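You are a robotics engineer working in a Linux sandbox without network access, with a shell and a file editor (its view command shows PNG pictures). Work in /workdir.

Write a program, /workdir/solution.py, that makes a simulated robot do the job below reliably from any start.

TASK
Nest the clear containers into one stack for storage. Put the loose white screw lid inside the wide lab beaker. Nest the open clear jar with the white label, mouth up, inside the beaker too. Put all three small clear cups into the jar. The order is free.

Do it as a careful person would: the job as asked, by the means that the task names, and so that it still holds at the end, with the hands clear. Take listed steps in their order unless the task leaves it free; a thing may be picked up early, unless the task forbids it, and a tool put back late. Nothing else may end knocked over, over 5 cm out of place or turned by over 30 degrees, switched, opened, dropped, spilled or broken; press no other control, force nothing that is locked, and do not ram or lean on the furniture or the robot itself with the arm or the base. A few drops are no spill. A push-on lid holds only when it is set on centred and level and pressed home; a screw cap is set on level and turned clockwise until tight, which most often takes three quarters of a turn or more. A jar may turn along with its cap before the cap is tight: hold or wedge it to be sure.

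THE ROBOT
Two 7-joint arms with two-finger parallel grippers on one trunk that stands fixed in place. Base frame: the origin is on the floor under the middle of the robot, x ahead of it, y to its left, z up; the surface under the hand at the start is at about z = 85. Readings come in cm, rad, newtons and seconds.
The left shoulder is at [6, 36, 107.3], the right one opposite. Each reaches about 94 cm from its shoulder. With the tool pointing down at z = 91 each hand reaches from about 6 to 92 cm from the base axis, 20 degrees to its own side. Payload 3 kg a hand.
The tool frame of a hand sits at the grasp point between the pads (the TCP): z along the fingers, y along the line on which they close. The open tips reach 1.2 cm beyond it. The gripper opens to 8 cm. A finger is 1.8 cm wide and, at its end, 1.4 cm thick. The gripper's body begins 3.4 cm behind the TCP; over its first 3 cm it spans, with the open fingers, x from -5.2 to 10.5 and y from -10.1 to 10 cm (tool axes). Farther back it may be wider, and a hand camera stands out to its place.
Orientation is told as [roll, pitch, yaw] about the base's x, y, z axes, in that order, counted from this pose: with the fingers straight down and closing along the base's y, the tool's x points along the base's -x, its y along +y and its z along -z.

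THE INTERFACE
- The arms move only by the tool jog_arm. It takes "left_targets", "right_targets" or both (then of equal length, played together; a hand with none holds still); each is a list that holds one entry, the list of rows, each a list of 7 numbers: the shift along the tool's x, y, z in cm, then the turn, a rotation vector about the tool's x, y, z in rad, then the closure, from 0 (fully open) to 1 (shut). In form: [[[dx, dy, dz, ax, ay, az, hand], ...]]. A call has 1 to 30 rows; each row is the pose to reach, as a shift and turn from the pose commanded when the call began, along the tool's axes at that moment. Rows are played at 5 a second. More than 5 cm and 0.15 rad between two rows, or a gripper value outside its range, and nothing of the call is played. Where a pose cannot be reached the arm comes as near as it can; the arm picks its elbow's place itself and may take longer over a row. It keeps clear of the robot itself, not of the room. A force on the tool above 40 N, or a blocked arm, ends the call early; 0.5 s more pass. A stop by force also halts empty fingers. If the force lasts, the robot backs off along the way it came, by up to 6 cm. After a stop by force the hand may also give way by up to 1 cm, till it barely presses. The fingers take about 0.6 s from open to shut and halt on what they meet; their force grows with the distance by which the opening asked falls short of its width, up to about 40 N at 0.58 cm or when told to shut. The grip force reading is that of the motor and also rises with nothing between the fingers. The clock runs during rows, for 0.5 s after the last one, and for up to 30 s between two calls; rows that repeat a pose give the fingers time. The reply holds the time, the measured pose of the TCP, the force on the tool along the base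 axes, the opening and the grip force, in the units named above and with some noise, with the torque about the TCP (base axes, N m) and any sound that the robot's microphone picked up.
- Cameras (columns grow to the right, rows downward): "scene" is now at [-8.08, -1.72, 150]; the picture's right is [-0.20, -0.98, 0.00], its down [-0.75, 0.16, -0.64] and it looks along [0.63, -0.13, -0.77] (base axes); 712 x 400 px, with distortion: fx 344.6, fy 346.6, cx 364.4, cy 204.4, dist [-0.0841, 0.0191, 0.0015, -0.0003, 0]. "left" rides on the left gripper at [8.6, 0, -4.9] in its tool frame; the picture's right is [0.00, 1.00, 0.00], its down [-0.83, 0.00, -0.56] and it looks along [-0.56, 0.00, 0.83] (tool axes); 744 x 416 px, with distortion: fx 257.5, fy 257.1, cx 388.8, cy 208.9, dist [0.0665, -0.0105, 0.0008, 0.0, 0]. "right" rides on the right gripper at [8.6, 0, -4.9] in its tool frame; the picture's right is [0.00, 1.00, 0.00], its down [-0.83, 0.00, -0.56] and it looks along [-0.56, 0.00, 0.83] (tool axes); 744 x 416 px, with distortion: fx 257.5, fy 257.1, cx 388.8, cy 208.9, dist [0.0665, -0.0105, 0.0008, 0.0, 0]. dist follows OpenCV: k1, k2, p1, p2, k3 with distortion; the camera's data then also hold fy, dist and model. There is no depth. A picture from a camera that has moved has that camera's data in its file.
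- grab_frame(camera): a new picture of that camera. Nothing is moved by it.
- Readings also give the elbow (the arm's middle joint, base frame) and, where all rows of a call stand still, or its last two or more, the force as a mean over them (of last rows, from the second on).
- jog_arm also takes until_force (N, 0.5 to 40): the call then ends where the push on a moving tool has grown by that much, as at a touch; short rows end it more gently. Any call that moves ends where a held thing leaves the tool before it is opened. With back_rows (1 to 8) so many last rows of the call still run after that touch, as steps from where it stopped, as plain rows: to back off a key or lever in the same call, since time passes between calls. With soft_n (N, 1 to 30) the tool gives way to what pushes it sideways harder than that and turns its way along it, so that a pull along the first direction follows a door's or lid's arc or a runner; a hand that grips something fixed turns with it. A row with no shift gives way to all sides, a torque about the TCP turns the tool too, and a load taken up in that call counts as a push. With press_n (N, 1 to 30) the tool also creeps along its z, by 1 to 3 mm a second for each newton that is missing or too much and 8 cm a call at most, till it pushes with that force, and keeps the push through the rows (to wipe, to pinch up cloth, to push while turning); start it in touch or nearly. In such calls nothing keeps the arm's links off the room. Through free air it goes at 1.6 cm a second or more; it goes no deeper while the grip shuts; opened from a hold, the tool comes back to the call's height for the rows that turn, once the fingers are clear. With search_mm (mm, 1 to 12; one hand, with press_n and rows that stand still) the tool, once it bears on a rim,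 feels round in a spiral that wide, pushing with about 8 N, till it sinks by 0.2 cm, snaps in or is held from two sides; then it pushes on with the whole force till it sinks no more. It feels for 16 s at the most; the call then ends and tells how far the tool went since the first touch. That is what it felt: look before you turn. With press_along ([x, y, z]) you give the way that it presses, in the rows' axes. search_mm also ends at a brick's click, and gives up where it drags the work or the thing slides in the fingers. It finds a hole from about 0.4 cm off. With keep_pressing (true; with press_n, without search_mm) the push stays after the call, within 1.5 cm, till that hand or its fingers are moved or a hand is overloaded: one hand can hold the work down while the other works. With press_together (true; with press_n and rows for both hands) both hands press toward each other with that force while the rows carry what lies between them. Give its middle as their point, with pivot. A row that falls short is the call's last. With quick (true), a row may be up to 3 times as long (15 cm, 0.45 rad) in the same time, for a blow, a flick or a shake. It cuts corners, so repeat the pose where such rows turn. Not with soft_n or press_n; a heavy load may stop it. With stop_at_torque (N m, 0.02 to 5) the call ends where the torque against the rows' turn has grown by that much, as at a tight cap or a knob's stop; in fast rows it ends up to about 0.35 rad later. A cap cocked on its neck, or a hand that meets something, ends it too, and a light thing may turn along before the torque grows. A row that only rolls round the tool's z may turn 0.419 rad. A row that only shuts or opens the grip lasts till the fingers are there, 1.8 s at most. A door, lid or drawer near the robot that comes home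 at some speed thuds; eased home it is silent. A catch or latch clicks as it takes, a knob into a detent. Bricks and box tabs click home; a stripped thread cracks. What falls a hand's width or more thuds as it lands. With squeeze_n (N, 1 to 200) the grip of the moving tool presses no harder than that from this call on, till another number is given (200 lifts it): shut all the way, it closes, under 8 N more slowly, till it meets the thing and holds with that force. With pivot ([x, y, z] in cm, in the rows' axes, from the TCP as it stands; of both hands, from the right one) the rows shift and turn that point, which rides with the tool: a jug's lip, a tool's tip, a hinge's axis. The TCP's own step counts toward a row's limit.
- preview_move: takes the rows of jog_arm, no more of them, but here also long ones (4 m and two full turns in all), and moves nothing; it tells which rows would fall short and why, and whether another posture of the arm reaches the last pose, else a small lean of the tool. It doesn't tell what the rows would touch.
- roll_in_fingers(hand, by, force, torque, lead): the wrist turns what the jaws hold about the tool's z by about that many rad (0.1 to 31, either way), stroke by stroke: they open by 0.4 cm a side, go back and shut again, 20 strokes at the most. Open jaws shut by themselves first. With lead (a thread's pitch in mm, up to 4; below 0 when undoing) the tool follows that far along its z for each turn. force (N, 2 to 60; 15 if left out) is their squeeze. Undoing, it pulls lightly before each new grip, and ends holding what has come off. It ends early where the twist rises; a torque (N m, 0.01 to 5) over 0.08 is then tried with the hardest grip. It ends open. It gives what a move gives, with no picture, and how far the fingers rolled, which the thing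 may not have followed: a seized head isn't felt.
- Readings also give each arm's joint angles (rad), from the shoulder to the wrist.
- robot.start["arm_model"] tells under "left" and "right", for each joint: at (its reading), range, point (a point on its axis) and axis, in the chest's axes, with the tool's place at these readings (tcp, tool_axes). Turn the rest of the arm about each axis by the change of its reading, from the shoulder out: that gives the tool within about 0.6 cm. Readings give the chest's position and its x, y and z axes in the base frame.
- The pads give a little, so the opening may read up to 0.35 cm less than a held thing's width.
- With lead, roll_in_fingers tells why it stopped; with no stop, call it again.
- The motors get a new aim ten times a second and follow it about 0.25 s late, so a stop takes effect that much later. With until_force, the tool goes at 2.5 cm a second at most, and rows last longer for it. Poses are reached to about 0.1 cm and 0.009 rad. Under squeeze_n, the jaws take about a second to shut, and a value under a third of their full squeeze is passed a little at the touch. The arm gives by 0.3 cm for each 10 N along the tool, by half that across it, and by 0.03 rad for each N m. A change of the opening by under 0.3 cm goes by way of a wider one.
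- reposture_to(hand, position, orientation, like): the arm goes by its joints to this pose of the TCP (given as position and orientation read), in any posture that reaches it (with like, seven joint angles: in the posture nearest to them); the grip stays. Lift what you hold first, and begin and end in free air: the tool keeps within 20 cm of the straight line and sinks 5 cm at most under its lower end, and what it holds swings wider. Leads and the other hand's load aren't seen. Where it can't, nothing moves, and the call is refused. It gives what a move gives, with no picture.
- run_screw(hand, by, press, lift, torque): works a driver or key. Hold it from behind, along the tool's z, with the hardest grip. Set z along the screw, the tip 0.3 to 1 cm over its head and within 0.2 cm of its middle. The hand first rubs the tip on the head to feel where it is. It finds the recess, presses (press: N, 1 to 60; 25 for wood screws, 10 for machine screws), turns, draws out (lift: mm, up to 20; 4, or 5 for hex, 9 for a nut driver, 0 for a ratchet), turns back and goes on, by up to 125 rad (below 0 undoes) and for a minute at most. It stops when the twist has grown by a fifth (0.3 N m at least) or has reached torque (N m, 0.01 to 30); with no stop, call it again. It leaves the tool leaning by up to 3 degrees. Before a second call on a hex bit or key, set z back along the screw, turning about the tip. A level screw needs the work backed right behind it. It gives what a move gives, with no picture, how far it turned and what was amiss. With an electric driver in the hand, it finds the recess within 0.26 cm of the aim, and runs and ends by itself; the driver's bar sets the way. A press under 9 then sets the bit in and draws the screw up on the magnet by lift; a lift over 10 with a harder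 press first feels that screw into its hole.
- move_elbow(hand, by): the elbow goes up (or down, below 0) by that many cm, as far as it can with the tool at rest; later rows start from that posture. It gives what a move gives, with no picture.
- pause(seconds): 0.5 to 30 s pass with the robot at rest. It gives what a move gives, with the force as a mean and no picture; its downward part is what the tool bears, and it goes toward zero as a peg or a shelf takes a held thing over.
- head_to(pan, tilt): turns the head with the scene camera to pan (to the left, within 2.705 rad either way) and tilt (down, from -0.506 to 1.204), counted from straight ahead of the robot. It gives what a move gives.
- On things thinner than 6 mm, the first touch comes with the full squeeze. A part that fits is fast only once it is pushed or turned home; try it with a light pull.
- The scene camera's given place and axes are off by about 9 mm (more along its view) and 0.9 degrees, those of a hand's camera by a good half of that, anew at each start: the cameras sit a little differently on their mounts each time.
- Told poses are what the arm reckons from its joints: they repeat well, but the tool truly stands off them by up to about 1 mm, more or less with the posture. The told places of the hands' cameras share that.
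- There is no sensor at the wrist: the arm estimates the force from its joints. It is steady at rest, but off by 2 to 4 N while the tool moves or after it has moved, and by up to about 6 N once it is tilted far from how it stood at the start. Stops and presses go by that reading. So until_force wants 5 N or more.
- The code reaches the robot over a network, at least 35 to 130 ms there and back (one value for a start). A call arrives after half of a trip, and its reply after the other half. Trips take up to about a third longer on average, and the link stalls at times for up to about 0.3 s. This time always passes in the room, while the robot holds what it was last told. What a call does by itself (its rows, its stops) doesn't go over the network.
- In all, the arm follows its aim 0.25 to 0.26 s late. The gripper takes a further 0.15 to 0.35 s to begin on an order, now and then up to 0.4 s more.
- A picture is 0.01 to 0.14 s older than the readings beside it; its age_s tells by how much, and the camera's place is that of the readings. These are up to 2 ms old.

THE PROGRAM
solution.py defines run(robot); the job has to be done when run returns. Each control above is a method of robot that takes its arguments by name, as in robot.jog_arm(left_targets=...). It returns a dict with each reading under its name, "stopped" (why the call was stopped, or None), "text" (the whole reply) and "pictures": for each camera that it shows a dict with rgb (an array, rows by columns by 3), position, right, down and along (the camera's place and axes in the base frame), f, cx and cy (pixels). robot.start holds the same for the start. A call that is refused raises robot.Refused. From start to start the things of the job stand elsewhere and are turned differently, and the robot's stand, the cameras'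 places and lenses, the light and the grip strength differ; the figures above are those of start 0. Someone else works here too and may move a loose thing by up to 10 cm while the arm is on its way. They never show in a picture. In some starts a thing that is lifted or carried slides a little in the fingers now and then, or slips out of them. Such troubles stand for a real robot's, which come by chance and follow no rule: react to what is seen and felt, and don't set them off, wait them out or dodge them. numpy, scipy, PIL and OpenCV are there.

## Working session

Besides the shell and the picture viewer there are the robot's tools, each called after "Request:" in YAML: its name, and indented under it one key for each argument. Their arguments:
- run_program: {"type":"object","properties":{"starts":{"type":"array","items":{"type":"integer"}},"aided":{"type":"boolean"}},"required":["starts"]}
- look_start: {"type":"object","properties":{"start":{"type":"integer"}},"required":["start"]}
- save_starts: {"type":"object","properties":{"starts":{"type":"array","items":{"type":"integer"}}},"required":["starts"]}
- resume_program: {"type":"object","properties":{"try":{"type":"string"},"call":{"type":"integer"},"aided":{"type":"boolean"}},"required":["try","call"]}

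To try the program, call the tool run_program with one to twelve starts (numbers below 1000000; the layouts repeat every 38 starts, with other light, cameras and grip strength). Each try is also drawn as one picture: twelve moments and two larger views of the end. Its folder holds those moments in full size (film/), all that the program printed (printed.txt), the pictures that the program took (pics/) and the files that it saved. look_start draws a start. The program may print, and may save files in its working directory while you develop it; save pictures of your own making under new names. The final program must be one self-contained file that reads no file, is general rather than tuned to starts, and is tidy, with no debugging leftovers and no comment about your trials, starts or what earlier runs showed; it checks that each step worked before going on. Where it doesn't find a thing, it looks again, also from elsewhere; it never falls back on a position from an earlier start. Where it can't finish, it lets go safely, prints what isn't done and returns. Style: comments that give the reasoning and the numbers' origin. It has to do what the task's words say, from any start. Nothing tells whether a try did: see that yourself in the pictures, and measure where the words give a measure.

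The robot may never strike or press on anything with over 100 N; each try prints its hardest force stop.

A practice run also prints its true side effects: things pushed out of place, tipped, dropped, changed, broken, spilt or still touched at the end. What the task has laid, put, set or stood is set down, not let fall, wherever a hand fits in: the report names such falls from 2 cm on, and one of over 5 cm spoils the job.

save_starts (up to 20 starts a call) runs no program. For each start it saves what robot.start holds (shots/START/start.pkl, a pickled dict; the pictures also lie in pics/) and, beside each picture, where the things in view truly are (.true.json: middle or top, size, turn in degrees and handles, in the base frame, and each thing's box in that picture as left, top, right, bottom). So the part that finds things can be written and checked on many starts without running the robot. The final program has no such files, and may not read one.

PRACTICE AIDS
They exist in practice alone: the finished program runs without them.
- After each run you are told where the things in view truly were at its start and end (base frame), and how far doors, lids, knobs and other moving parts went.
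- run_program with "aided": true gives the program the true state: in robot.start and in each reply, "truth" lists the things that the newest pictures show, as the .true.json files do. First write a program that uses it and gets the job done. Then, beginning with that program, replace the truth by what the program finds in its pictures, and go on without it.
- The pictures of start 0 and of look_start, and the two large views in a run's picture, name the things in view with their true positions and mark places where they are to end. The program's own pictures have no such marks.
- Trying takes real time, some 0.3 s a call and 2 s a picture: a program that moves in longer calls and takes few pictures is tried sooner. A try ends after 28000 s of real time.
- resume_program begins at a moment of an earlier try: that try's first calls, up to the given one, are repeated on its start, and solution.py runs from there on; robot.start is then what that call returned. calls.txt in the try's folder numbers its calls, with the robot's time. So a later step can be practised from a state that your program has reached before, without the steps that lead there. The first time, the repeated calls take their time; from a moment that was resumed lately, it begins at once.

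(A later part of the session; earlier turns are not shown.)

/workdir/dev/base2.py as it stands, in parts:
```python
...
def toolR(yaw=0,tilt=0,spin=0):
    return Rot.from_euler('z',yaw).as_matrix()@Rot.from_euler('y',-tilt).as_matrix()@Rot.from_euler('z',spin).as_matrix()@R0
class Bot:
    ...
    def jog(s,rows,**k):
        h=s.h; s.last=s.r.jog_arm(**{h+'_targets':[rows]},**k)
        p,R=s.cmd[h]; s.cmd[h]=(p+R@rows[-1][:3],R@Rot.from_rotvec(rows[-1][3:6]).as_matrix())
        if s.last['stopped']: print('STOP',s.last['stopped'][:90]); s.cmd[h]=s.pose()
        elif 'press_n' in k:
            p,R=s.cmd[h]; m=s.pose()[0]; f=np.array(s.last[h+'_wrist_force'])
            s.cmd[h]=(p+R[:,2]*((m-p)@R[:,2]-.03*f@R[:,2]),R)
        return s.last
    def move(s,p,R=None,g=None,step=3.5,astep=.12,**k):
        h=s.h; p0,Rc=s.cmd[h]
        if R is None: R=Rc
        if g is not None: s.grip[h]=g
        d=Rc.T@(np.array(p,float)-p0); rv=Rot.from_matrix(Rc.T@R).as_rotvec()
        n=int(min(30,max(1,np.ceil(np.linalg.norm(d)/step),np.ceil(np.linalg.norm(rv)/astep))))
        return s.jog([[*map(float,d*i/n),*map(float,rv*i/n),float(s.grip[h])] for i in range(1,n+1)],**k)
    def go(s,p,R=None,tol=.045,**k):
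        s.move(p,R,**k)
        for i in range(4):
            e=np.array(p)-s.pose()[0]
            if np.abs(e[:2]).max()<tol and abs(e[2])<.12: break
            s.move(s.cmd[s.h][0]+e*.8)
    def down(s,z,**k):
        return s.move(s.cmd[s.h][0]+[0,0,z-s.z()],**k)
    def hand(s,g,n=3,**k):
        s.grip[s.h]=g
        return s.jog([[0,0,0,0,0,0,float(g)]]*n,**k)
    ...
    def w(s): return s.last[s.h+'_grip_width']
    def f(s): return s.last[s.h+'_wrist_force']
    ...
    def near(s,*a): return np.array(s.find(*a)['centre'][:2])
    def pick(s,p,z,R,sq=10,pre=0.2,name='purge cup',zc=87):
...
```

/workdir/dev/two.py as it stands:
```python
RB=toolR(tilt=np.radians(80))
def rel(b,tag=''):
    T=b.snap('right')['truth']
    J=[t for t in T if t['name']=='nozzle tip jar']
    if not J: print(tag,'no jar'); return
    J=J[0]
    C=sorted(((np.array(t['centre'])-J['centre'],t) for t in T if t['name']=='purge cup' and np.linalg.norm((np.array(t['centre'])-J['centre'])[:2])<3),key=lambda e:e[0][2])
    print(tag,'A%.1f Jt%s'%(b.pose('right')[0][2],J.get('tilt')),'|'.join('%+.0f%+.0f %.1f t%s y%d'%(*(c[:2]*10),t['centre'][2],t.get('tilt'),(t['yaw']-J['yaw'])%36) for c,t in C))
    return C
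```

```bash
cd /workdir; cat >> dev/two.py <<'E'
def path(b,poses,**k):
    p0,Rc=b.cmd[b.h]
    return b.jog([[*map(float,Rc.T@(p-p0)),*map(float,Rot.from_matrix(Rc.T@R).as_rotvec()),float(b.grip[b.h])] for p,R in poses],**k)
def wobble(b,J,z,zend,amp=.11,feed=.15,fmax=5,n=8,zp=93.2,maxrev=25,R=None,twist=0,show=1):
    R=toolR() if R is None else R
    f0=b.f()[2]; a0=0
    for rev in range(maxrev):
        dz=feed if b.f()[2]-f0<fmax else 0; P=[]
        for i in range(1,n+1):
            a=2*np.pi*i/n; m=amp*min(1,rev+i/n); G=Rot.from_rotvec([m*np.cos(a),m*np.sin(a),0]).as_matrix()@Rot.from_rotvec([0,0,twist*np.sin(rev+i/n)]).as_matrix()
            P.append((np.array([*J,zp])+G@[0,0,z-dz*i/n-zp],G@R))
        z-=dz; path(b,P)
        if rev%show==0: rel(b,'f%.0f'%(b.f()[2]-f0))
        if z<zend or b.last['stopped']: break
    path(b,[(np.array([*J,z]),R)]*2); rel(b,'end')
    return z
E
cat > dev/e28.py <<'E'
def run(robot):
    b=Bot(robot,{'left':1.,'right':1.}); J=np.array([59.2,-1.0])
    b.go([*J,98.2],toolR()); b.down(97.2,step=.3); rel(b,'in')
    wobble(b,J,97.2,95.4)
E
cat dev/base2.py dev/two.py dev/e28.py > solution.py; sed -n 28,75p runs/032_start57/calls.txt | tr '\n' ';'
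```

```text
28 37.1 s jog_arm;29 37.9 s jog_arm;30 38.6 s jog_arm;31 39.5 s jog_arm;32 44.8 s jog_arm;33 46.6 s jog_arm;34 47.6 s jog_arm;35 47.7 s grab_frame;36 49.1 s jog_arm;37 49.2 s grab_frame;38 50.2 s jog_arm;39 51.0 s jog_arm;40 51.8 s jog_arm;41 54.9 s jog_arm;42 56.7 s jog_arm;43 58.3 s jog_arm;44 58.4 s grab_frame;45 59.4 s jog_arm;46 61.0 s jog_arm;47 62.6 s jog_arm;48 64.0 s jog_arm;49 64.0 s grab_frame;50 66.0 s jog_arm;51 67.2 s jog_arm;52 67.2 s grab_frame;53 68.2 s jog_arm;54 69.0 s jog_arm;55 72.4 s jog_arm;56 74.4 s jog_arm;57 76.6 s jog_arm;58 76.7 s grab_frame;59 77.6 s jog_arm;60 79.2 s jog_arm;61 80.8 s jog_arm;62 82.0 s jog_arm;63 82.1 s grab_frame;64 84.6 s jog_arm;65 86.6 s jog_arm;66 86.7 s grab_frame;67 87.7 s jog_arm;68 88.5 s jog_arm;69 91.4 s jog_arm;70 93.2 s jog_arm;71 95.5 s jog_arm;72 95.5 s grab_frame;73 96.3 s jog_arm;74 97.9 s jog_arm;75 98.0 s grab_frame;
```

Request:
resume_program:
  try: "032_start57"
  call: 75
  aided: true

```text
start 57: the program ran to its end; ended at 131 s after 30 calls; force stops 0; side effects: cup is still touched; tip jar is still touched; picture: runs/033_start57/film.png
truly, at the start (base frame, cm): lid middle [61.0, -8.0, 85.7], turned -90.0 degrees; lab beaker middle [59.7, 13.4, 89.7], turned 7.0 degrees; nozzle tip jar middle [64.0, 3.2, 89.4], turned 157.0 degrees; purge cup middle [67.5, -7.4, 87.0], turned 6.0 degrees; purge cup middle [64.9, -25.1, 87.0], turned 107.0 degrees; purge cup middle [58.8, -26.1, 87.0], turned 69.0 degrees; degreaser spray bottle trigger middle [93.0, -34.9, 103.0], turned to -0.0 degrees (shut 0.0, open 20.0); nozzle tip middle [74.0, 12.5, 86.5], turned -90.0 degrees; nozzle tip middle [74.0, 16.0, 86.5], turned -90.0 degrees; nozzle tip middle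 [74.0, 19.5, 86.5], turned -90.0 degrees; sponge middle [76.0, -26.0, 86.6]; nozzle tip middle [74.0, 23.0, 86.5], turned -90.0 degrees; lab balance side door middle [96.3, 21.9, 104.2], slid to 0.0 (shut 0.0, open 10.8); lab balance tare button middle [84.4, 26.0, 91.1], slid to -0.0 (shut 0.0, open 0.2)
truly, at the end (base frame, cm): lid middle [61.0, -8.0, 85.7], turned -90.0 degrees; lab beaker middle [59.7, 13.4, 89.7], turned 7.0 degrees; nozzle tip jar middle [59.2, -0.9, 89.4], turned 158.0 degrees; purge cup middle [59.2, -1.0, 87.4], turned 48.0 degrees; purge cup middle [59.2, -1.0, 90.1], turned 140.0 degrees; purge cup middle [59.2, -1.0, 92.7], turned 72.0 degrees; nozzle tip middle [74.0, 12.5, 86.5], turned -90.0 degrees; nozzle tip middle [74.0, 16.0, 86.5], turned -90.0 degrees; nozzle tip middle [74.0, 19.5, 86.5], turned -90.0 degrees; nozzle tip middle [74.0, 23.0, 86.5], turned -90.0 degrees; alcohol bottle middle [86.0, -12.0, 91.4], turned -90.0 degrees; lid middle [86.0, -12.0, 97.3], turned -90.0 degrees; sponge middle [76.0, -26.0, 86.6]; white print button middle [94.0, 3.5, 96.6], slid to -0.0 (shut 0.0, open 0.4); lab balance tare button middle [84.4, 26.0, 91.1], slid to -0.0 (shut 0.0, open 0.2); label printer middle [96.3, 5.5, 90.5], turned -90.0 degrees
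truly, parts that move: degreaser spray bottle trigger turns from 0 (shut) to 20 (open) degrees: -0 at the start, -0 to -0 on the way, -0 at the end; lab balance side door slides from 0 (shut) to 108 (open) mm: 0 at the start, 0 to 0 on the way, 0 at the end; lab balance tare button slides from 0 (shut) to 2 (open) mm: -0 at the start, -0 to -0 on the way, -0 at the end; white print button slides from 0 (shut) to 4 (open) mm: -0 at the start, -0 to -0 on the way, -0 at the end; printer power switch turns from 0 (shut) to 90 (open) degrees: 90 at the start, 90 to 90 on the way, 90 at the end
in A97.1 Jt0 +2+5 87.4 t0 y15|+1+3 91.3 t8 y34|+0+0 94.5 t0 y23
f1 A97.0 Jt0 +2+5 87.4 t0 y15|+1+3 91.3 t8 y34|+0-1 94.4 t6 y23
f-0 A96.9 Jt0 +2+5 87.4 t0 y15|+1+3 91.2 t8 y34|-1-1 94.3 t6 y23
f-0 A96.7 Jt0 +1+5 87.4 t0 y15|+1+3 91.1 t8 y34|-1-1 94.1 t6 y23
f0 A96.6 Jt0 -1+5 87.4 t0 y15|-1+3 90.9 t7 y34|+0-1 94.0 t6 y23
f-1 A96.5 Jt0 -2+5 87.4 t0 y15|-1+3 90.9 t7 y34|-1+0 93.8 t7 y23
f-2 A96.3 Jt0 +0+4 87.4 t0 y15|+0+2 90.8 t6 y33|+0+0 93.7 t7 y22
f0 A96.2 Jt0 +0+6 87.4 t0 y16|+0+3 90.7 t9 y32|-1+0 93.5 t7 y22
f0 A96.0 Jt0 +0+5 87.5 t1 y13|+0+3 90.5 t8 y32|+0+0 93.3 t7 y22
f0 A95.8 Jt0 +2+4 87.5 t4 y11|+1+2 90.3 t6 y32|+0-1 93.2 t8 y22
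f1 A95.7 Jt0 -1+1 87.4 t1 y17|-1+1 90.2 t1 y1|+0-1 93.1 t7 y22
f0 A95.6 Jt0 -1+2 87.5 t2 y22|+0+1 90.2 t2 y6|+0-1 92.9 t7 y22
f3 A95.4 Jt0 +0+1 87.5 t2 y31|+0+1 90.2 t2 y15|+0-1 92.8 t6 y22
end A95.4 Jt0 +0-1 87.4 t0 y34|+0-1 90.1 t0 y18|+0-1 92.7 t0 y22
```

```bash
cd /workdir; cat > dev/e29.py <<'E'
HOLD=True
def run(robot):
    b=Bot(robot); R=toolR(); W=np.array([59.3,-1])
    rng=np.random.default_rng(int(robot.start['pictures']['scene']['rgb'].sum()))
    b.h='left'; b.move([45,30,118],R)
    b.h='right'; J=np.array([64,3.])
    if HOLD:
        a=b.pick(J,94.1,R,sq=20,pre=.1,name='nozzle tip jar',zc=89.4)
        b.move([*a,94.8],R); b.go([*W,94.8],R); b.down(94.05,step=.3); b.hand(.1); b.down(104); J=b.near(W,89.4,'nozzle tip jar'); b.move([62,-22,108],R)
        b.h='left'; b.move([46,10,112],RB,astep=.14); b.move([48,J[1],92.5],RB); b.go([J[0]-4,J[1],91.2],RB); b.go([*J,90.5],RB,step=1)
        b.hand(1.,squeeze_n=25); b.h='right'
    top=0
    for i,a in enumerate(([68,-7],[65,-25],[59,-26])):
        b.move([*a,106],R,step=4.5); Rs=toolR(spin=rng.uniform(-.3,.3))
        a=b.pick(np.array(a),89.65,R,sq=15); b.move([*a,104],R,step=2.5)
        b.move([*J,104],Rs)
        if b.w()<3: return
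        J=b.near(J,89.4,'nozzle tip jar'); K=J+rng.normal(0,.06,2); b.go([*K,max(99,top+5)],Rs)
        if b.w()<3: return
        if top>91:
            z=top+2+2.6+1.1; b.down(z,step=.5); rel(b,'in'); wobble(b,K,z,95.45,R=Rs,show=7,feed=.2)
        else: b.down(95.25,step=.5)
        b.hand(.35); b.down(104); C=rel(b,'put'); top=C[-1][1]['centre'][2]
        if top>93 and i<2: return
E
sed -i 's/z=top+2+2.6+1.1/z=top+2.6+3.1/' dev/e29.py; sed -i 's/if rev%show==0:/if rev%show==show-1:/' dev/two.py; cat dev/base2.py dev/two.py dev/e29.py > solution.py
```

```text
(no output)
```

Request:
run_program:
  starts: [95,133,171,209,247]
  aided: true

```text
start 95: the program ran to its end; ended at 114 s after 89 calls; force stops 0; side effects: tip jar is still touched; picture: runs/034_start95/film.png
truly, at the start (base frame, cm): lid middle [61.0, -8.0, 85.7], turned -90.0 degrees; lab beaker middle [59.7, 13.4, 89.7], turned 7.0 degrees; nozzle tip jar middle [64.0, 3.2, 89.4], turned 157.0 degrees; purge cup middle [67.5, -7.4, 87.0], turned 6.0 degrees; purge cup middle [64.9, -25.1, 87.0], turned 107.0 degrees; purge cup middle [58.8, -26.1, 87.0], turned 69.0 degrees; sponge middle [76.0, -26.0, 86.6]; nozzle tip middle [74.0, 16.0, 86.5], turned -90.0 degrees; nozzle tip middle [74.0, 19.5, 86.5], turned -90.0 degrees; nozzle tip middle [74.0, 12.5, 86.5], turned -90.0 degrees; lid middle [86.0, -12.0, 97.3], turned -90.0 degrees; nozzle tip middle [74.0, 23.0, 86.5], turned -90.0 degrees; degreaser spray bottle trigger middle [93.0, -34.9, 103.0], turned to -0.0 degrees (shut 0.0, open 20.0); lab balance tare button middle [84.4, 26.0, 91.1], slid to -0.0 (shut 0.0, open 0.2)
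truly, at the end (base frame, cm): lid middle [61.0, -8.0, 85.7], turned -90.0 degrees; lab beaker middle [59.7, 13.4, 89.7], turned 7.0 degrees; nozzle tip jar middle [59.2, -1.0, 89.4], turned 159.0 degrees; purge cup middle [59.6, -0.9, 87.5], turned 6.0 degrees; purge cup middle [58.8, -1.2, 91.5], turned 116.0 degrees; purge cup middle [59.3, -1.1, 94.0], turned 72.0 degrees; nozzle tip middle [74.0, 12.5, 86.5], turned -90.0 degrees; nozzle tip middle [74.0, 16.0, 86.5], turned -90.0 degrees; nozzle tip middle [74.0, 19.5, 86.5], turned -90.0 degrees; nozzle tip middle [74.0, 23.0, 86.5], turned -90.0 degrees; alcohol bottle middle [86.0, -12.0, 91.4], turned -90.0 degrees; lid middle [86.0, -12.0, 97.3], turned -90.0 degrees; sponge middle [76.0, -26.0, 86.6]; white print button middle [94.0, 3.5, 96.6], slid to -0.0 (shut 0.0, open 0.4); lab balance tare button middle [84.4, 26.0, 91.1], slid to -0.0 (shut 0.0, open 0.2); label printer middle [96.3, 5.5, 90.5], turned -90.0 degrees
truly, parts that move: degreaser spray bottle trigger turns from 0 (shut) to 20 (open) degrees: -0 at the start, -0 to -0 on the way, -0 at the end; lab balance tare button slides from 0 (shut) to 2 (open) mm: -0 at the start, -0 to -0 on the way, -0 at the end; white print button slides from 0 (shut) to 4 (open) mm: -0 at the start, -0 to -0 on the way, -0 at the end; printer power switch turns from 0 (shut) to 90 (open) degrees: 90 at the start, 90 to 90 on the way, 90 at the end
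put A104.1 Jt0 +4+3 87.4 t0 y28
put A104.0 Jt0 +5+3 87.4 t1 y28|-1+0 91.4 t4 y31
in A97.2 Jt0 +4+2 87.4 t0 y28|-4-1 91.5 t10 y32|-1+0 94.6 t0 y18
f0 A96.0 Jt1 +5+2 87.4 t1 y27|-3-2 91.4 t9 y30|+1-1 94.0 t9 y21
end A95.5 Jt1 +4+2 87.4 t1 y27|-4-2 91.4 t10 y29|+0+0 93.9 t11 y20
put A103.8 Jt1 +4+1 87.5 t2 y27|-4-2 91.5 t11 y29|+1-1 94.0 t11 y21

start 133: the program ran to its end; ended at 125 s after 89 calls; force stops 0; side effects: tip jar is still touched; picture: runs/034_start133/film.png
truly, at the start (base frame, cm): lid middle [61.0, -8.0, 85.7], turned -90.0 degrees; lab beaker middle [59.7, 13.4, 89.7], turned 6.0 degrees; nozzle tip jar middle [64.0, 3.2, 89.4], turned 157.0 degrees; purge cup middle [67.5, -7.4, 87.0], turned 6.0 degrees; purge cup middle [64.9, -25.1, 87.0], turned 107.0 degrees; purge cup middle [58.8, -26.1, 87.0], turned 69.0 degrees; degreaser spray bottle trigger middle [93.0, -34.9, 103.0], turned to -0.0 degrees (shut 0.0, open 20.0); lid middle [86.0, -12.0, 97.3], turned -90.0 degrees; nozzle tip middle [74.0, 23.0, 86.5], turned -90.0 degrees; nozzle tip middle [74.0, 19.5, 86.5], turned -90.0 degrees; nozzle tip middle [74.0, 16.0, 86.5], turned -90.0 degrees; sponge middle [76.0, -26.0, 86.6]; nozzle tip middle [74.0, 12.5, 86.5], turned -90.0 degrees; lab balance tare button middle [84.4, 26.0, 91.1], slid to -0.0 (shut 0.0, open 0.2); degreaser spray bottle middle [92.0, -32.0, 96.2], turned 110.0 degrees; alcohol bottle middle [86.0, -12.0, 91.4], turned -90.0 degrees
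truly, at the end (base frame, cm): lid middle [61.0, -8.0, 85.7], turned -90.0 degrees; lab beaker middle [59.7, 13.4, 89.7], turned 6.0 degrees; nozzle tip jar middle [59.0, -1.0, 89.4], turned 165.0 degrees; purge cup middle [59.1, -0.7, 91.9], turned 7.0 degrees; purge cup middle [59.1, -1.0, 94.3], turned 113.0 degrees; purge cup middle [58.8, -26.1, 87.0], turned 69.0 degrees; nozzle tip middle [74.0, 12.5, 86.5], turned -90.0 degrees; nozzle tip middle [74.0, 16.0, 86.5], turned -90.0 degrees; nozzle tip middle [74.0, 19.5, 86.5], turned -90.0 degrees; nozzle tip middle [74.0, 23.0, 86.5], turned -90.0 degrees; alcohol bottle middle [86.0, -12.0, 91.4], turned -90.0 degrees; lid middle [86.0, -12.0, 97.3], turned -90.0 degrees; sponge middle [76.0, -26.0, 86.6]; white print button middle [94.0, 3.5, 96.6], slid to -0.0 (shut 0.0, open 0.4); lab balance tare button middle [84.4, 26.0, 91.1], slid to -0.0 (shut 0.0, open 0.2); label printer middle [96.3, 5.5, 90.5], turned -90.0 degrees
truly, parts that move: degreaser spray bottle trigger turns from 0 (shut) to 20 (open) degrees: -0 at the start, -0 to -0 on the way, -0 at the end; lab balance tare button slides from 0 (shut) to 2 (open) mm: -0 at the start, -0 to -0 on the way, -0 at the end; white print button slides from 0 (shut) to 4 (open) mm: -0 at the start, -0 to -0 on the way, -0 at the end; printer power switch turns from 0 (shut) to 90 (open) degrees: 90 at the start, 90 to 90 on the way, 90 at the end
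put A104.0 Jt0 +0+0 92.0 t2 y17
in A97.7 Jt0 +1-1 92.0 t2 y17|+1-1 95.1 t0 y20
f4 A96.5 Jt0 +0+0 92.0 t2 y22|+0-1 94.3 t4 y21
f3 A95.6 Jt1 +2+3 91.9 t9 y22|+1-1 94.2 t10 y20
end A95.5 Jt1 +1+3 91.9 t7 y22|+1+0 94.2 t6 y20
put A103.8 Jt1 +1+3 91.9 t7 y22|+0+0 94.3 t7 y20

start 171: the program ran to its end; ended at 123 s after 98 calls; force stops 0; side effects: tip jar is still touched; picture: runs/034_start171/film.png
truly, at the start (base frame, cm): lid middle [61.0, -8.0, 85.7], turned -90.0 degrees; lab beaker middle [59.7, 13.4, 89.7], turned 6.0 degrees; nozzle tip jar middle [64.0, 3.2, 89.4], turned 157.0 degrees; purge cup middle [67.5, -7.4, 87.0], turned 6.0 degrees; purge cup middle [64.9, -25.1, 87.0], turned 107.0 degrees; purge cup middle [58.8, -26.1, 87.0], turned 69.0 degrees; degreaser spray bottle trigger middle [93.0, -34.9, 103.0], turned to -0.0 degrees (shut 0.0, open 20.0); lid middle [86.0, -12.0, 97.3], turned -90.0 degrees; sponge middle [76.0, -26.0, 86.6]; degreaser spray bottle middle [92.0, -32.0, 96.2], turned 110.0 degrees; alcohol bottle middle [86.0, -12.0, 91.4], turned -90.0 degrees; nozzle tip middle [74.0, 16.0, 86.5], turned -90.0 degrees; nozzle tip middle [74.0, 19.5, 86.5], turned -90.0 degrees; nozzle tip middle [74.0, 12.5, 86.5], turned -90.0 degrees; nozzle tip middle [74.0, 23.0, 86.5], turned -90.0 degrees
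truly, at the end (base frame, cm): lid middle [61.0, -8.0, 85.7], turned -90.0 degrees; lab beaker middle [59.7, 13.4, 89.7], turned 6.0 degrees; nozzle tip jar middle [59.3, -1.0, 89.4], turned 160.0 degrees; purge cup middle [59.1, -0.8, 87.5], turned -14.0 degrees; purge cup middle [59.3, -1.3, 91.4], turned 123.0 degrees; purge cup middle [59.3, -1.0, 93.8], turned 86.0 degrees; nozzle tip middle [74.0, 12.5, 86.5], turned -90.0 degrees; nozzle tip middle [74.0, 16.0, 86.5], turned -90.0 degrees; nozzle tip middle [74.0, 19.5, 86.5], turned -90.0 degrees; nozzle tip middle [74.0, 23.0, 86.5], turned -90.0 degrees; alcohol bottle middle [86.0, -12.0, 91.4], turned -90.0 degrees; lid middle [86.0, -12.0, 97.3], turned -90.0 degrees; sponge middle [76.0, -26.0, 86.6]; white print button middle [94.0, 3.5, 96.6], slid to -0.0 (shut 0.0, open 0.4); lab balance tare button middle [84.4, 26.0, 91.1], slid to -0.0 (shut 0.0, open 0.2); label printer middle [96.3, 5.5, 90.5], turned -90.0 degrees
truly, parts that move: degreaser spray bottle trigger turns from 0 (shut) to 20 (open) degrees: -0 at the start, -0 to -0 on the way, -0 at the end; white print button slides from 0 (shut) to 4 (open) mm: -0 at the start, -0 to -0 on the way, -0 at the end; lab balance tare button slides from 0 (shut) to 2 (open) mm: -0 at the start, -0 to -0 on the way, -0 at the end; printer power switch turns from 0 (shut) to 90 (open) degrees: 90 at the start, 90 to 90 on the way, 90 at the end
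put A104.0 Jt0 -3+4 87.4 t0 y5
put A104.0 Jt0 -3+4 87.4 t0 y5|+0-1 91.4 t2 y30
in A97.0 Jt0 -3+4 87.4 t0 y5|+2-2 91.5 t7 y30|+1+0 94.4 t1 y34
f6 A96.0 Jt1 -1+4 87.4 t1 y5|+1-2 91.4 t7 y34|+1+0 93.7 t4 y33
f6 A95.6 Jt1 -1+3 87.4 t1 y6|+1-2 91.4 t6 y35|+1-1 93.7 t3 y34
end A95.6 Jt1 -2+3 87.4 t2 y6|+0-3 91.4 t8 y35|+0+0 93.7 t7 y34
put A103.6 Jt1 -1+2 87.5 t2 y6|+0-3 91.4 t8 y35|+0+0 93.8 t7 y34

start 209: the program ran to its end; ended at 113 s after 80 calls; force stops 0; side effects: tip jar is still touched; picture: runs/034_start209/film.png
truly, at the start (base frame, cm): lid middle [61.0, -8.0, 85.7], turned -90.0 degrees; lab beaker middle [59.7, 13.4, 89.7], turned 6.0 degrees; nozzle tip jar middle [64.0, 3.2, 89.4], turned 157.0 degrees; purge cup middle [67.5, -7.4, 87.0], turned 6.0 degrees; purge cup middle [64.9, -25.1, 87.0], turned 107.0 degrees; purge cup middle [58.8, -26.1, 87.0], turned 69.0 degrees; nozzle tip middle [74.0, 23.0, 86.5], turned -90.0 degrees; nozzle tip middle [74.0, 19.5, 86.5], turned -90.0 degrees; lab balance tare button middle [84.4, 26.0, 91.1], slid to -0.0 (shut 0.0, open 0.2); nozzle tip middle [74.0, 16.0, 86.5], turned -90.0 degrees; nozzle tip middle [74.0, 12.5, 86.5], turned -90.0 degrees; lab balance side door middle [96.3, 21.8, 104.2], slid to 0.0 (shut 0.0, open 10.8); pre-inked stamp middle [74.5, 47.0, 88.7], turned -85.0 degrees; balance pan middle [96.5, 32.0, 94.3], turned -90.0 degrees; white print button middle [94.0, 3.5, 96.6], slid to -0.0 (shut 0.0, open 0.4); lot card middle [67.0, 50.0, 85.0], turned -86.0 degrees
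truly, at the end (base frame, cm): lid middle [61.0, -8.0, 85.7], turned -90.0 degrees; lab beaker middle [59.7, 13.4, 89.7], turned 6.0 degrees; nozzle tip jar middle [59.3, -0.9, 89.4], turned 160.0 degrees; purge cup middle [59.2, -0.6, 90.9], turned 9.0 degrees; purge cup middle [59.3, -0.9, 93.4], turned 116.0 degrees; purge cup middle [58.8, -26.1, 87.0], turned 69.0 degrees; nozzle tip middle [74.0, 12.5, 86.5], turned -90.0 degrees; nozzle tip middle [74.0, 16.0, 86.5], turned -90.0 degrees; nozzle tip middle [74.0, 19.5, 86.5], turned -90.0 degrees; nozzle tip middle [74.0, 23.0, 86.5], turned -90.0 degrees; alcohol bottle middle [86.0, -12.0, 91.4], turned -90.0 degrees; lid middle [86.0, -12.0, 97.3], turned -90.0 degrees; sponge middle [76.0, -26.0, 86.6]; lab balance tare button middle [84.4, 26.0, 91.1], slid to -0.0 (shut 0.0, open 0.2); label printer middle [96.3, 5.5, 90.5], turned -90.0 degrees; printer power switch middle [97.5, 9.5, 97.0], turned to 90.0 degrees (shut 0.0, open 90.0)
truly, parts that move: lab balance tare button slides from 0 (shut) to 2 (open) mm: -0 at the start, -0 to -0 on the way, -0 at the end; lab balance side door slides from 0 (shut) to 108 (open) mm: 0 at the start, 0 to 0 on the way, 0 at the end; white print button slides from 0 (shut) to 4 (open) mm: -0 at the start, -0 to -0 on the way, -0 at the end; degreaser spray bottle trigger turns from 0 (shut) to 20 (open) degrees: -0 at the start, -0 to -0 on the way, -0 at the end; printer power switch turns from 0 (shut) to 90 (open) degrees: 90 at the start, 90 to 90 on the way, 90 at the end
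put A104.0 Jt0 +1+1 91.9 t5 y22
in A97.6 Jt0 +1+1 92.0 t4 y22|+0+1 95.0 t0 y29
f4 A96.4 Jt0 +2+1 91.9 t3 y26|+1-1 94.2 t6 y28
f4 A95.7 Jt0 +1+2 91.2 t5 y29|+0+0 93.6 t7 y27
end A95.4 Jt1 -1+3 90.9 t8 y29|+1+1 93.3 t4 y27
put A104.0 Jt0 -1+3 90.9 t8 y29|+0+0 93.4 t6 y28

start 247: the program ran to its end; ended at 112 s after 82 calls; force stops 0; side effects: tip jar is still touched; picture: runs/034_start247/film.png
truly, at the start (base frame, cm): lid middle [61.0, -8.0, 85.7], turned -90.0 degrees; lab beaker middle [59.7, 13.4, 89.7], turned 6.0 degrees; nozzle tip jar middle [64.0, 3.2, 89.4], turned 157.0 degrees; purge cup middle [67.5, -7.4, 87.0], turned 6.0 degrees; purge cup middle [64.9, -25.1, 87.0], turned 107.0 degrees; purge cup middle [58.8, -26.1, 87.0], turned 69.0 degrees; nozzle tip middle [74.0, 19.5, 86.5], turned -90.0 degrees; nozzle tip middle [74.0, 16.0, 86.5], turned -90.0 degrees; nozzle tip middle [74.0, 23.0, 86.5], turned -90.0 degrees; nozzle tip middle [74.0, 12.5, 86.5], turned -90.0 degrees; lab balance tare button middle [84.4, 26.0, 91.1], slid to -0.0 (shut 0.0, open 0.2); lab balance side door middle [96.3, 21.8, 104.2], slid to 0.0 (shut 0.0, open 10.8); white print button middle [94.0, 3.5, 96.6], slid to -0.0 (shut 0.0, open 0.4); printer power switch middle [97.5, 9.5, 97.0], turned to 90.0 degrees (shut 0.0, open 90.0); sponge middle [76.0, -26.0, 86.6]; balance pan middle [96.5, 32.0, 94.3], turned -90.0 degrees
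truly, at the end (base frame, cm): lid middle [61.0, -8.0, 85.7], turned -90.0 degrees; lab beaker middle [59.7, 13.4, 89.7], turned 6.0 degrees; nozzle tip jar middle [59.3, -1.0, 89.4], turned 160.0 degrees; purge cup middle [59.3, -1.1, 87.6], turned -45.0 degrees; purge cup middle [59.3, -1.3, 91.2], turned 121.0 degrees; purge cup middle [59.3, -1.0, 93.7], turned 62.0 degrees; nozzle tip middle [74.0, 12.5, 86.5], turned -90.0 degrees; nozzle tip middle [74.0, 16.0, 86.5], turned -90.0 degrees; nozzle tip middle [74.0, 19.5, 86.5], turned -90.0 degrees; nozzle tip middle [74.0, 23.0, 86.5], turned -90.0 degrees; alcohol bottle middle [86.0, -12.0, 91.4], turned -90.0 degrees; lid middle [86.0, -12.0, 97.3], turned -90.0 degrees; sponge middle [76.0, -26.0, 86.6]; white print button middle [94.0, 3.5, 96.6], slid to -0.0 (shut 0.0, open 0.4); lab balance tare button middle [84.4, 26.0, 91.1], slid to -0.0 (shut 0.0, open 0.2); label printer middle [96.3, 5.5, 90.5], turned -90.0 degrees
truly, parts that move: lab balance tare button slides from 0 (shut) to 2 (open) mm: -0 at the start, -0 to -0 on the way, -0 at the end; lab balance side door slides from 0 (shut) to 108 (open) mm: 0 at the start, 0 to 0 on the way, 0 at the end; white print button slides from 0 (shut) to 4 (open) mm: -0 at the start, -0 to -0 on the way, -0 at the end; printer power switch turns from 0 (shut) to 90 (open) degrees: 90 at the start, 90 to 90 on the way, 90 at the end
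put A104.0 Jt0 -1+5 87.5 t0 y12
put A104.0 Jt0 -1+5 87.5 t1 y13|+0+0 91.5 t1 y31
in A97.2 Jt0 -2+5 87.4 t0 y11|+0+0 91.5 t2 y29|+0+0 94.6 t0 y12
f4 A96.1 Jt1 -1+3 87.5 t3 y13|-1-3 91.4 t6 y32|+0-1 93.9 t4 y13
end A95.5 Jt1 +1-1 87.6 t7 y10|+0-3 91.3 t8 y33|+0+0 93.7 t9 y11
put A103.9 Jt1 +0-1 87.6 t7 y11|+0-3 91.2 t8 y33|+0+0 93.7 t8 y10
```

```bash
cd /workdir; cat >> dev/two.py <<'E'
def lean(J,z,R,t,tw=0,zp=93.4,off=0):
    # bottom swings toward the tool's -x (away from the camera)
    G=Rot.from_rotvec(-t*R[:,1]).as_matrix(); Q=G@R@Rot.from_rotvec([0,0,tw]).as_matrix()
    return np.array([*J,zp])-off*R[:,0]+G@[0,0,z-zp],Q
def twist(b,J,z,zend,R,t=.15,amp=.14,feed=.15,fmax=2.5,maxrev=16,show=3):
    path(b,[lean(J,z,R,t*k/3) for k in(1,2,3)]); f0=b.f()[2]
    for rev in range(maxrev):
        dz=feed if b.f()[2]-f0<fmax else -feed/2
        path(b,[lean(J,z-dz*i/8,R,t,amp*np.sin(i*np.pi/4)) for i in range(1,9)]); z-=dz
        if rev%show==show-1: rel(b,'f%.0f'%(b.f()[2]-f0))
        if z<zend or b.last['stopped']: break
    rel(b,'end'); return z
E
cat > dev/e30.py <<'E'
def run(robot):
    b=Bot(robot); R=toolR()
    rng=np.random.default_rng(int(robot.start['pictures']['scene']['rgb'].sum()))
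    b.h='left'; b.move([45,30,118],R)
    b.h='right'; J=np.array([64,3.]); top=0; Rs=toolR(spin=rng.uniform(-.3,.3))
    for i,a in enumerate(([68,-7],[65,-25],[59,-26])):
        b.move([*a,106],R,step=4.5)
        a=b.pick(np.array(a),89.65,R,sq=15); b.move([*a,104],R,step=2.5)
        b.move([*J,104],Rs)
        if b.w()<3: return
        J=b.near(J,89.4,'nozzle tip jar'); K=J+rng.normal(0,.04,2); b.go([*K,max(99,top+7.5)],Rs)
        if b.w()<3: return
        if top>91.7:
            z=top+2.6+3.2; b.down(z,step=.5); rel(b,'in'); z=twist(b,K,z,95.45,Rs)
            if i==2: wobble(b,K,z,95.45,R=Rs,show=7,feed=.2)
        elif i==2:
            z=top+2.6+3.2; b.down(z,step=.5); rel(b,'in'); wobble(b,K,z,95.45,R=Rs,show=7,feed=.2)
        else: path(b,[lean(K,z,Rs,t,zp=94.4) for z,t in((98,0),(97.5,.03),(97,.05),(96.5,.08),(96,.1),(95.6,.11),(95.3,.11),(95.3,.11))])
        b.hand(.35); b.down(104); C=rel(b,'put'); top=C[-1][1]['centre'][2]
        if top>93 and i<2: break
    b.move([45,-30,125],toolR(tilt=1.2),astep=.14); robot.head_to(pan=1.5,tilt=0)
E
cat dev/base2.py dev/two.py dev/e30.py > solution.py; python3 -c "
import sys; sys.path.insert(0,'dev')
exec(open('solution.py').read()); R=toolR(); p,Q=lean([0,0],95.3,R,.11); print(p,Q[:,2],R[:,0])"
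```

```text
[-0.20857877  0.         95.28851659] [ 0.1097783  0.        -0.9939561] [-1.  0.  0.]
```

Request:
run_program:
  starts: [95,133,171,209,247]
  aided: true

```text
start 95: the program crashed; ended at 57 s after 47 calls; force stops 0; side effects: none; picture: runs/035_start95/film.png
truly, at the start (base frame, cm): lid middle [61.0, -8.0, 85.7], turned -90.0 degrees; lab beaker middle [59.7, 13.4, 89.7], turned 7.0 degrees; nozzle tip jar middle [64.0, 3.2, 89.4], turned 157.0 degrees; purge cup middle [67.5, -7.4, 87.0], turned 6.0 degrees; purge cup middle [64.9, -25.1, 87.0], turned 107.0 degrees; purge cup middle [58.8, -26.1, 87.0], turned 69.0 degrees; sponge middle [76.0, -26.0, 86.6]; nozzle tip middle [74.0, 16.0, 86.5], turned -90.0 degrees; nozzle tip middle [74.0, 19.5, 86.5], turned -90.0 degrees; nozzle tip middle [74.0, 12.5, 86.5], turned -90.0 degrees; lid middle [86.0, -12.0, 97.3], turned -90.0 degrees; nozzle tip middle [74.0, 23.0, 86.5], turned -90.0 degrees; degreaser spray bottle trigger middle [93.0, -34.9, 103.0], turned to -0.0 degrees (shut 0.0, open 20.0); lab balance tare button middle [84.4, 26.0, 91.1], slid to -0.0 (shut 0.0, open 0.2)
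truly, at the end (base frame, cm): lid middle [61.0, -8.0, 85.7], turned -90.0 degrees; lab beaker middle [59.7, 13.4, 89.7], turned 7.0 degrees; nozzle tip jar middle [63.9, 3.3, 89.4], turned 158.0 degrees; purge cup middle [63.4, 3.3, 87.4], turned 10.0 degrees; purge cup middle [71.4, -17.9, 86.7], turned -128.0 degrees; purge cup middle [64.0, 3.3, 92.1], turned 64.0 degrees; sponge middle [76.1, -26.0, 86.6]; lid middle [86.0, -12.0, 97.3], turned -90.0 degrees; alcohol bottle middle [86.0, -12.0, 91.4], turned -90.0 degrees; degreaser spray bottle middle [92.0, -32.0, 96.2], turned 110.0 degrees; degreaser spray bottle trigger middle [93.0, -34.9, 103.0], turned to -0.0 degrees (shut 0.0, open 20.0); nozzle tip middle [74.0, 12.5, 86.5], turned -90.0 degrees; nozzle tip middle [74.0, 23.0, 86.5], turned -90.0 degrees; lot card middle [67.0, 50.0, 85.0], turned -86.0 degrees; nozzle tip middle [74.0, 19.5, 86.5], turned -90.0 degrees
truly, parts that move: degreaser spray bottle trigger turns from 0 (shut) to 20 (open) degrees: -0 at the start, -0 to -0 on the way, -0 at the end; lab balance tare button slides from 0 (shut) to 2 (open) mm: -0 at the start, -0 to -0 on the way, -0 at the end; white print button slides from 0 (shut) to 4 (open) mm: -0 at the start, -0 to -0 on the way, -0 at the end; printer power switch turns from 0 (shut) to 90 (open) degrees: 90 at the start, 90 to 90 on the way, 90 at the end
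put A104.0 Jt0 -5+0 87.4 t0 y32
put A104.0 Jt0 -5+0 87.4 t0 y32|+1+0 92.1 t4 y14
lying

start 133: the program ran to its end; ended at 44 s after 34 calls; force stops 0; side effects: none; picture: runs/035_start133/film.png
truly, at the start (base frame, cm): lid middle [61.0, -8.0, 85.7], turned -90.0 degrees; lab beaker middle [59.7, 13.4, 89.7], turned 6.0 degrees; nozzle tip jar middle [64.0, 3.2, 89.4], turned 157.0 degrees; purge cup middle [67.5, -7.4, 87.0], turned 6.0 degrees; purge cup middle [64.9, -25.1, 87.0], turned 107.0 degrees; purge cup middle [58.8, -26.1, 87.0], turned 69.0 degrees; degreaser spray bottle trigger middle [93.0, -34.9, 103.0], turned to -0.0 degrees (shut 0.0, open 20.0); lid middle [86.0, -12.0, 97.3], turned -90.0 degrees; nozzle tip middle [74.0, 23.0, 86.5], turned -90.0 degrees; nozzle tip middle [74.0, 19.5, 86.5], turned -90.0 degrees; nozzle tip middle [74.0, 16.0, 86.5], turned -90.0 degrees; sponge middle [76.0, -26.0, 86.6]; nozzle tip middle [74.0, 12.5, 86.5], turned -90.0 degrees; lab balance tare button middle [84.4, 26.0, 91.1], slid to -0.0 (shut 0.0, open 0.2); degreaser spray bottle middle [92.0, -32.0, 96.2], turned 110.0 degrees; alcohol bottle middle [86.0, -12.0, 91.4], turned -90.0 degrees
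truly, at the end (base frame, cm): lid middle [61.0, -8.0, 85.7], turned -90.0 degrees; lab beaker middle [59.7, 13.4, 89.7], turned 6.0 degrees; nozzle tip jar middle [63.8, 3.3, 89.4], turned 158.0 degrees; purge cup middle [64.3, 3.3, 87.4], turned 11.0 degrees; purge cup middle [64.1, 3.1, 94.6], turned 84.0 degrees; purge cup middle [58.8, -26.1, 87.0], turned 69.0 degrees; nozzle tip middle [74.0, 12.5, 86.5], turned -90.0 degrees; nozzle tip middle [74.0, 16.0, 86.5], turned -90.0 degrees; nozzle tip middle [74.0, 19.5, 86.5], turned -90.0 degrees; nozzle tip middle [74.0, 23.0, 86.5], turned -90.0 degrees; lid middle [86.0, -12.0, 97.3], turned -90.0 degrees; alcohol bottle middle [86.0, -12.0, 91.4], turned -90.0 degrees; white print button middle [94.0, 3.5, 96.6], slid to -0.0 (shut 0.0, open 0.4); lab balance tare button middle [84.4, 26.0, 91.1], slid to -0.0 (shut 0.0, open 0.2); sponge middle [76.0, -26.0, 86.6]; printer power switch middle [97.5, 9.5, 97.0], turned to 90.0 degrees (shut 0.0, open 90.0)
truly, parts that move: degreaser spray bottle trigger turns from 0 (shut) to 20 (open) degrees: -0 at the start, -0 to -0 on the way, -0 at the end; lab balance tare button slides from 0 (shut) to 2 (open) mm: -0 at the start, -0 to -0 on the way, -0 at the end; white print button slides from 0 (shut) to 4 (open) mm: -0 at the start, -0 to -0 on the way, -0 at the end; printer power switch turns from 0 (shut) to 90 (open) degrees: 90 at the start, 90 to 90 on the way, 90 at the end
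put A104.0 Jt0 +5-1 87.4 t0 y33
STOP stopped in row 2 (right hand): the held thing left the tool; the commanded pose is now the

start 171: the program ran to its end; ended at 15 s after 13 calls; force stops 0; side effects: none; picture: runs/035_start171/film.png
truly, at the start (base frame, cm): lid middle [61.0, -8.0, 85.7], turned -90.0 degrees; lab beaker middle [59.7, 13.4, 89.7], turned 6.0 degrees; nozzle tip jar middle [64.0, 3.2, 89.4], turned 157.0 degrees; purge cup middle [67.5, -7.4, 87.0], turned 6.0 degrees; purge cup middle [64.9, -25.1, 87.0], turned 107.0 degrees; purge cup middle [58.8, -26.1, 87.0], turned 69.0 degrees; degreaser spray bottle trigger middle [93.0, -34.9, 103.0], turned to -0.0 degrees (shut 0.0, open 20.0); lid middle [86.0, -12.0, 97.3], turned -90.0 degrees; sponge middle [76.0, -26.0, 86.6]; degreaser spray bottle middle [92.0, -32.0, 96.2], turned 110.0 degrees; alcohol bottle middle [86.0, -12.0, 91.4], turned -90.0 degrees; nozzle tip middle [74.0, 16.0, 86.5], turned -90.0 degrees; nozzle tip middle [74.0, 19.5, 86.5], turned -90.0 degrees; nozzle tip middle [74.0, 12.5, 86.5], turned -90.0 degrees; nozzle tip middle [74.0, 23.0, 86.5], turned -90.0 degrees
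truly, at the end (base frame, cm): lid middle [61.0, -8.0, 85.7], turned -90.0 degrees; lab beaker middle [59.7, 13.4, 89.7], turned 6.0 degrees; nozzle tip jar middle [63.8, 3.4, 89.4], turned 158.0 degrees; purge cup middle [67.1, -11.0, 86.7], turned -6.0 degrees; purge cup middle [64.9, -25.1, 87.0], turned 107.0 degrees; purge cup middle [58.8, -26.1, 87.0], turned 69.0 degrees; nozzle tip middle [74.0, 12.5, 86.5], turned -90.0 degrees; nozzle tip middle [74.0, 16.0, 86.5], turned -90.0 degrees; nozzle tip middle [74.0, 19.5, 86.5], turned -90.0 degrees; lid middle [86.0, -12.0, 97.3], turned -90.0 degrees; nozzle tip middle [74.0, 23.0, 86.5], turned -90.0 degrees; alcohol bottle middle [86.0, -12.0, 91.4], turned -90.0 degrees; white print button middle [94.0, 3.5, 96.6], slid to -0.0 (shut 0.0, open 0.4); lab balance tare button middle [84.4, 26.0, 91.1], slid to -0.0 (shut 0.0, open 0.2); printer power switch middle [97.5, 9.5, 97.0], turned to 90.0 degrees (shut 0.0, open 90.0); sponge middle [76.0, -26.0, 86.6]
truly, parts that move: degreaser spray bottle trigger turns from 0 (shut) to 20 (open) degrees: -0 at the start, -0 to -0 on the way, -0 at the end; white print button slides from 0 (shut) to 4 (open) mm: -0 at the start, -0 to -0 on the way, -0 at the end; printer power switch turns from 0 (shut) to 90 (open) degrees: 90 at the start, 90 to 90 on the way, 90 at the end; lab balance tare button slides from 0 (shut) to 2 (open) mm: -0 at the start, -0 to -0 on the way, -0 at the end
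STOP stopped in row 6 (right hand): the held thing left the tool; the commanded pose is now the

start 209: the program ran to its end; ended at 87 s after 61 calls; force stops 0; side effects: none; picture: runs/035_start209/film.png
truly, at the start (base frame, cm): lid middle [61.0, -8.0, 85.7], turned -90.0 degrees; lab beaker middle [59.7, 13.4, 89.7], turned 6.0 degrees; nozzle tip jar middle [64.0, 3.2, 89.4], turned 157.0 degrees; purge cup middle [67.5, -7.4, 87.0], turned 6.0 degrees; purge cup middle [64.9, -25.1, 87.0], turned 107.0 degrees; purge cup middle [58.8, -26.1, 87.0], turned 69.0 degrees; nozzle tip middle [74.0, 23.0, 86.5], turned -90.0 degrees; nozzle tip middle [74.0, 19.5, 86.5], turned -90.0 degrees; lab balance tare button middle [84.4, 26.0, 91.1], slid to -0.0 (shut 0.0, open 0.2); nozzle tip middle [74.0, 16.0, 86.5], turned -90.0 degrees; nozzle tip middle [74.0, 12.5, 86.5], turned -90.0 degrees; lab balance side door middle [96.3, 21.8, 104.2], slid to 0.0 (shut 0.0, open 10.8); pre-inked stamp middle [74.5, 47.0, 88.7], turned -85.0 degrees; balance pan middle [96.5, 32.0, 94.3], turned -90.0 degrees; white print button middle [94.0, 3.5, 96.6], slid to -0.0 (shut 0.0, open 0.4); lot card middle [67.0, 50.0, 85.0], turned -86.0 degrees
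truly, at the end (base frame, cm): lid middle [61.0, -8.0, 85.7], turned -90.0 degrees; lab beaker middle [59.7, 13.4, 89.7], turned 6.0 degrees; nozzle tip jar middle [63.6, 3.4, 89.4], turned 151.0 degrees; purge cup middle [63.7, 3.4, 92.0], turned -7.0 degrees; purge cup middle [63.5, 3.4, 94.4], turned 101.0 degrees; nozzle tip middle [74.0, 23.0, 86.5], turned -90.0 degrees; lot card middle [67.0, 50.0, 85.0], turned -86.0 degrees; nozzle tip middle [74.0, 19.5, 86.5], turned -90.0 degrees
truly, parts that move: lab balance tare button slides from 0 (shut) to 2 (open) mm: -0 at the start, -0 to -0 on the way, -0 at the end; lab balance side door slides from 0 (shut) to 108 (open) mm: 0 at the start, 0 to 0 on the way, 0 at the end; white print button slides from 0 (shut) to 4 (open) mm: -0 at the start, -0 to -0 on the way, -0 at the end; degreaser spray bottle trigger turns from 0 (shut) to 20 (open) degrees: -0 at the start, -0 to -0 on the way, -0 at the end; printer power switch turns from 0 (shut) to 90 (open) degrees: 90 at the start, 90 to 90 on the way, 90 at the end
put A104.0 Jt0 +1+0 92.0 t3 y22
in A97.8 Jt0 +1+0 92.0 t3 y22|-1+0 95.1 t0 y15
f2 A97.4 Jt0 +1+0 92.0 t3 y22|-2+0 94.8 t8 y21
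f1 A97.3 Jt0 +1+0 92.0 t4 y23|-2+1 94.6 t7 y23
f4 A97.2 Jt0 +1+1 92.0 t4 y22|-1+1 94.5 t7 y22
f0 A97.1 Jt0 +1+0 92.0 t4 y22|-1+1 94.4 t6 y22
f4 A97.0 Jt0 +2+0 92.0 t4 y23|+0+0 94.4 t6 y23
end A97.0 Jt0 +1+0 92.0 t4 y23|-1+0 94.4 t6 y23
put A104.0 Jt0 +1+0 92.0 t4 y22|-1+0 94.4 t5 y22

start 247: the program ran to its end; ended at 89 s after 61 calls; force stops 0; side effects: none; picture: runs/035_start247/film.png
truly, at the start (base frame, cm): lid middle [61.0, -8.0, 85.7], turned -90.0 degrees; lab beaker middle [59.7, 13.4, 89.7], turned 6.0 degrees; nozzle tip jar middle [64.0, 3.2, 89.4], turned 157.0 degrees; purge cup middle [67.5, -7.4, 87.0], turned 6.0 degrees; purge cup middle [64.9, -25.1, 87.0], turned 107.0 degrees; purge cup middle [58.8, -26.1, 87.0], turned 69.0 degrees; nozzle tip middle [74.0, 19.5, 86.5], turned -90.0 degrees; nozzle tip middle [74.0, 16.0, 86.5], turned -90.0 degrees; nozzle tip middle [74.0, 23.0, 86.5], turned -90.0 degrees; nozzle tip middle [74.0, 12.5, 86.5], turned -90.0 degrees; lab balance tare button middle [84.4, 26.0, 91.1], slid to -0.0 (shut 0.0, open 0.2); lab balance side door middle [96.3, 21.8, 104.2], slid to 0.0 (shut 0.0, open 10.8); white print button middle [94.0, 3.5, 96.6], slid to -0.0 (shut 0.0, open 0.4); printer power switch middle [97.5, 9.5, 97.0], turned to 90.0 degrees (shut 0.0, open 90.0); sponge middle [76.0, -26.0, 86.6]; balance pan middle [96.5, 32.0, 94.3], turned -90.0 degrees
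truly, at the end (base frame, cm): lid middle [61.0, -8.0, 85.7], turned -90.0 degrees; lab beaker middle [59.7, 13.4, 89.7], turned 6.0 degrees; nozzle tip jar middle [63.7, 3.3, 89.4], turned 151.0 degrees; purge cup middle [63.8, 3.3, 91.9], turned -4.0 degrees; purge cup middle [63.6, 3.3, 94.4], turned 101.0 degrees; purge cup middle [58.8, -26.1, 87.0], turned 69.0 degrees; nozzle tip middle [74.0, 23.0, 86.5], turned -90.0 degrees; lot card middle [67.0, 50.0, 85.0], turned -86.0 degrees; nozzle tip middle [74.0, 19.5, 86.5], turned -90.0 degrees
truly, parts that move: lab balance tare button slides from 0 (shut) to 2 (open) mm: -0 at the start, -0 to -0 on the way, -0 at the end; lab balance side door slides from 0 (shut) to 108 (open) mm: 0 at the start, 0 to 0 on the way, 0 at the end; white print button slides from 0 (shut) to 4 (open) mm: -0 at the start, -0 to -0 on the way, -0 at the end; printer power switch turns from 0 (shut) to 90 (open) degrees: 90 at the start, 90 to 90 on the way, 90 at the end
put A104.0 Jt0 +1+0 91.9 t2 y24
in A97.7 Jt0 +1+0 91.9 t2 y24|+0+1 95.1 t0 y14
f5 A97.5 Jt0 +1+1 92.0 t2 y25|-1+1 94.9 t6 y12
f0 A97.5 Jt1 +0+0 92.0 t2 y24|-1+1 94.9 t6 y14
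f3 A97.3 Jt0 +0+0 92.0 t2 y24|-1+0 94.7 t6 y21
f3 A97.1 Jt0 +2+1 91.9 t4 y25|+0+1 94.5 t6 y21
f5 A97.0 Jt0 +1+1 91.9 t5 y24|-1+1 94.4 t6 y20
end A97.0 Jt0 +2+0 91.9 t5 y25|+0+0 94.4 t6 y21
put A104.1 Jt0 +1+0 91.9 t5 y25|-1+0 94.4 t5 y22
```

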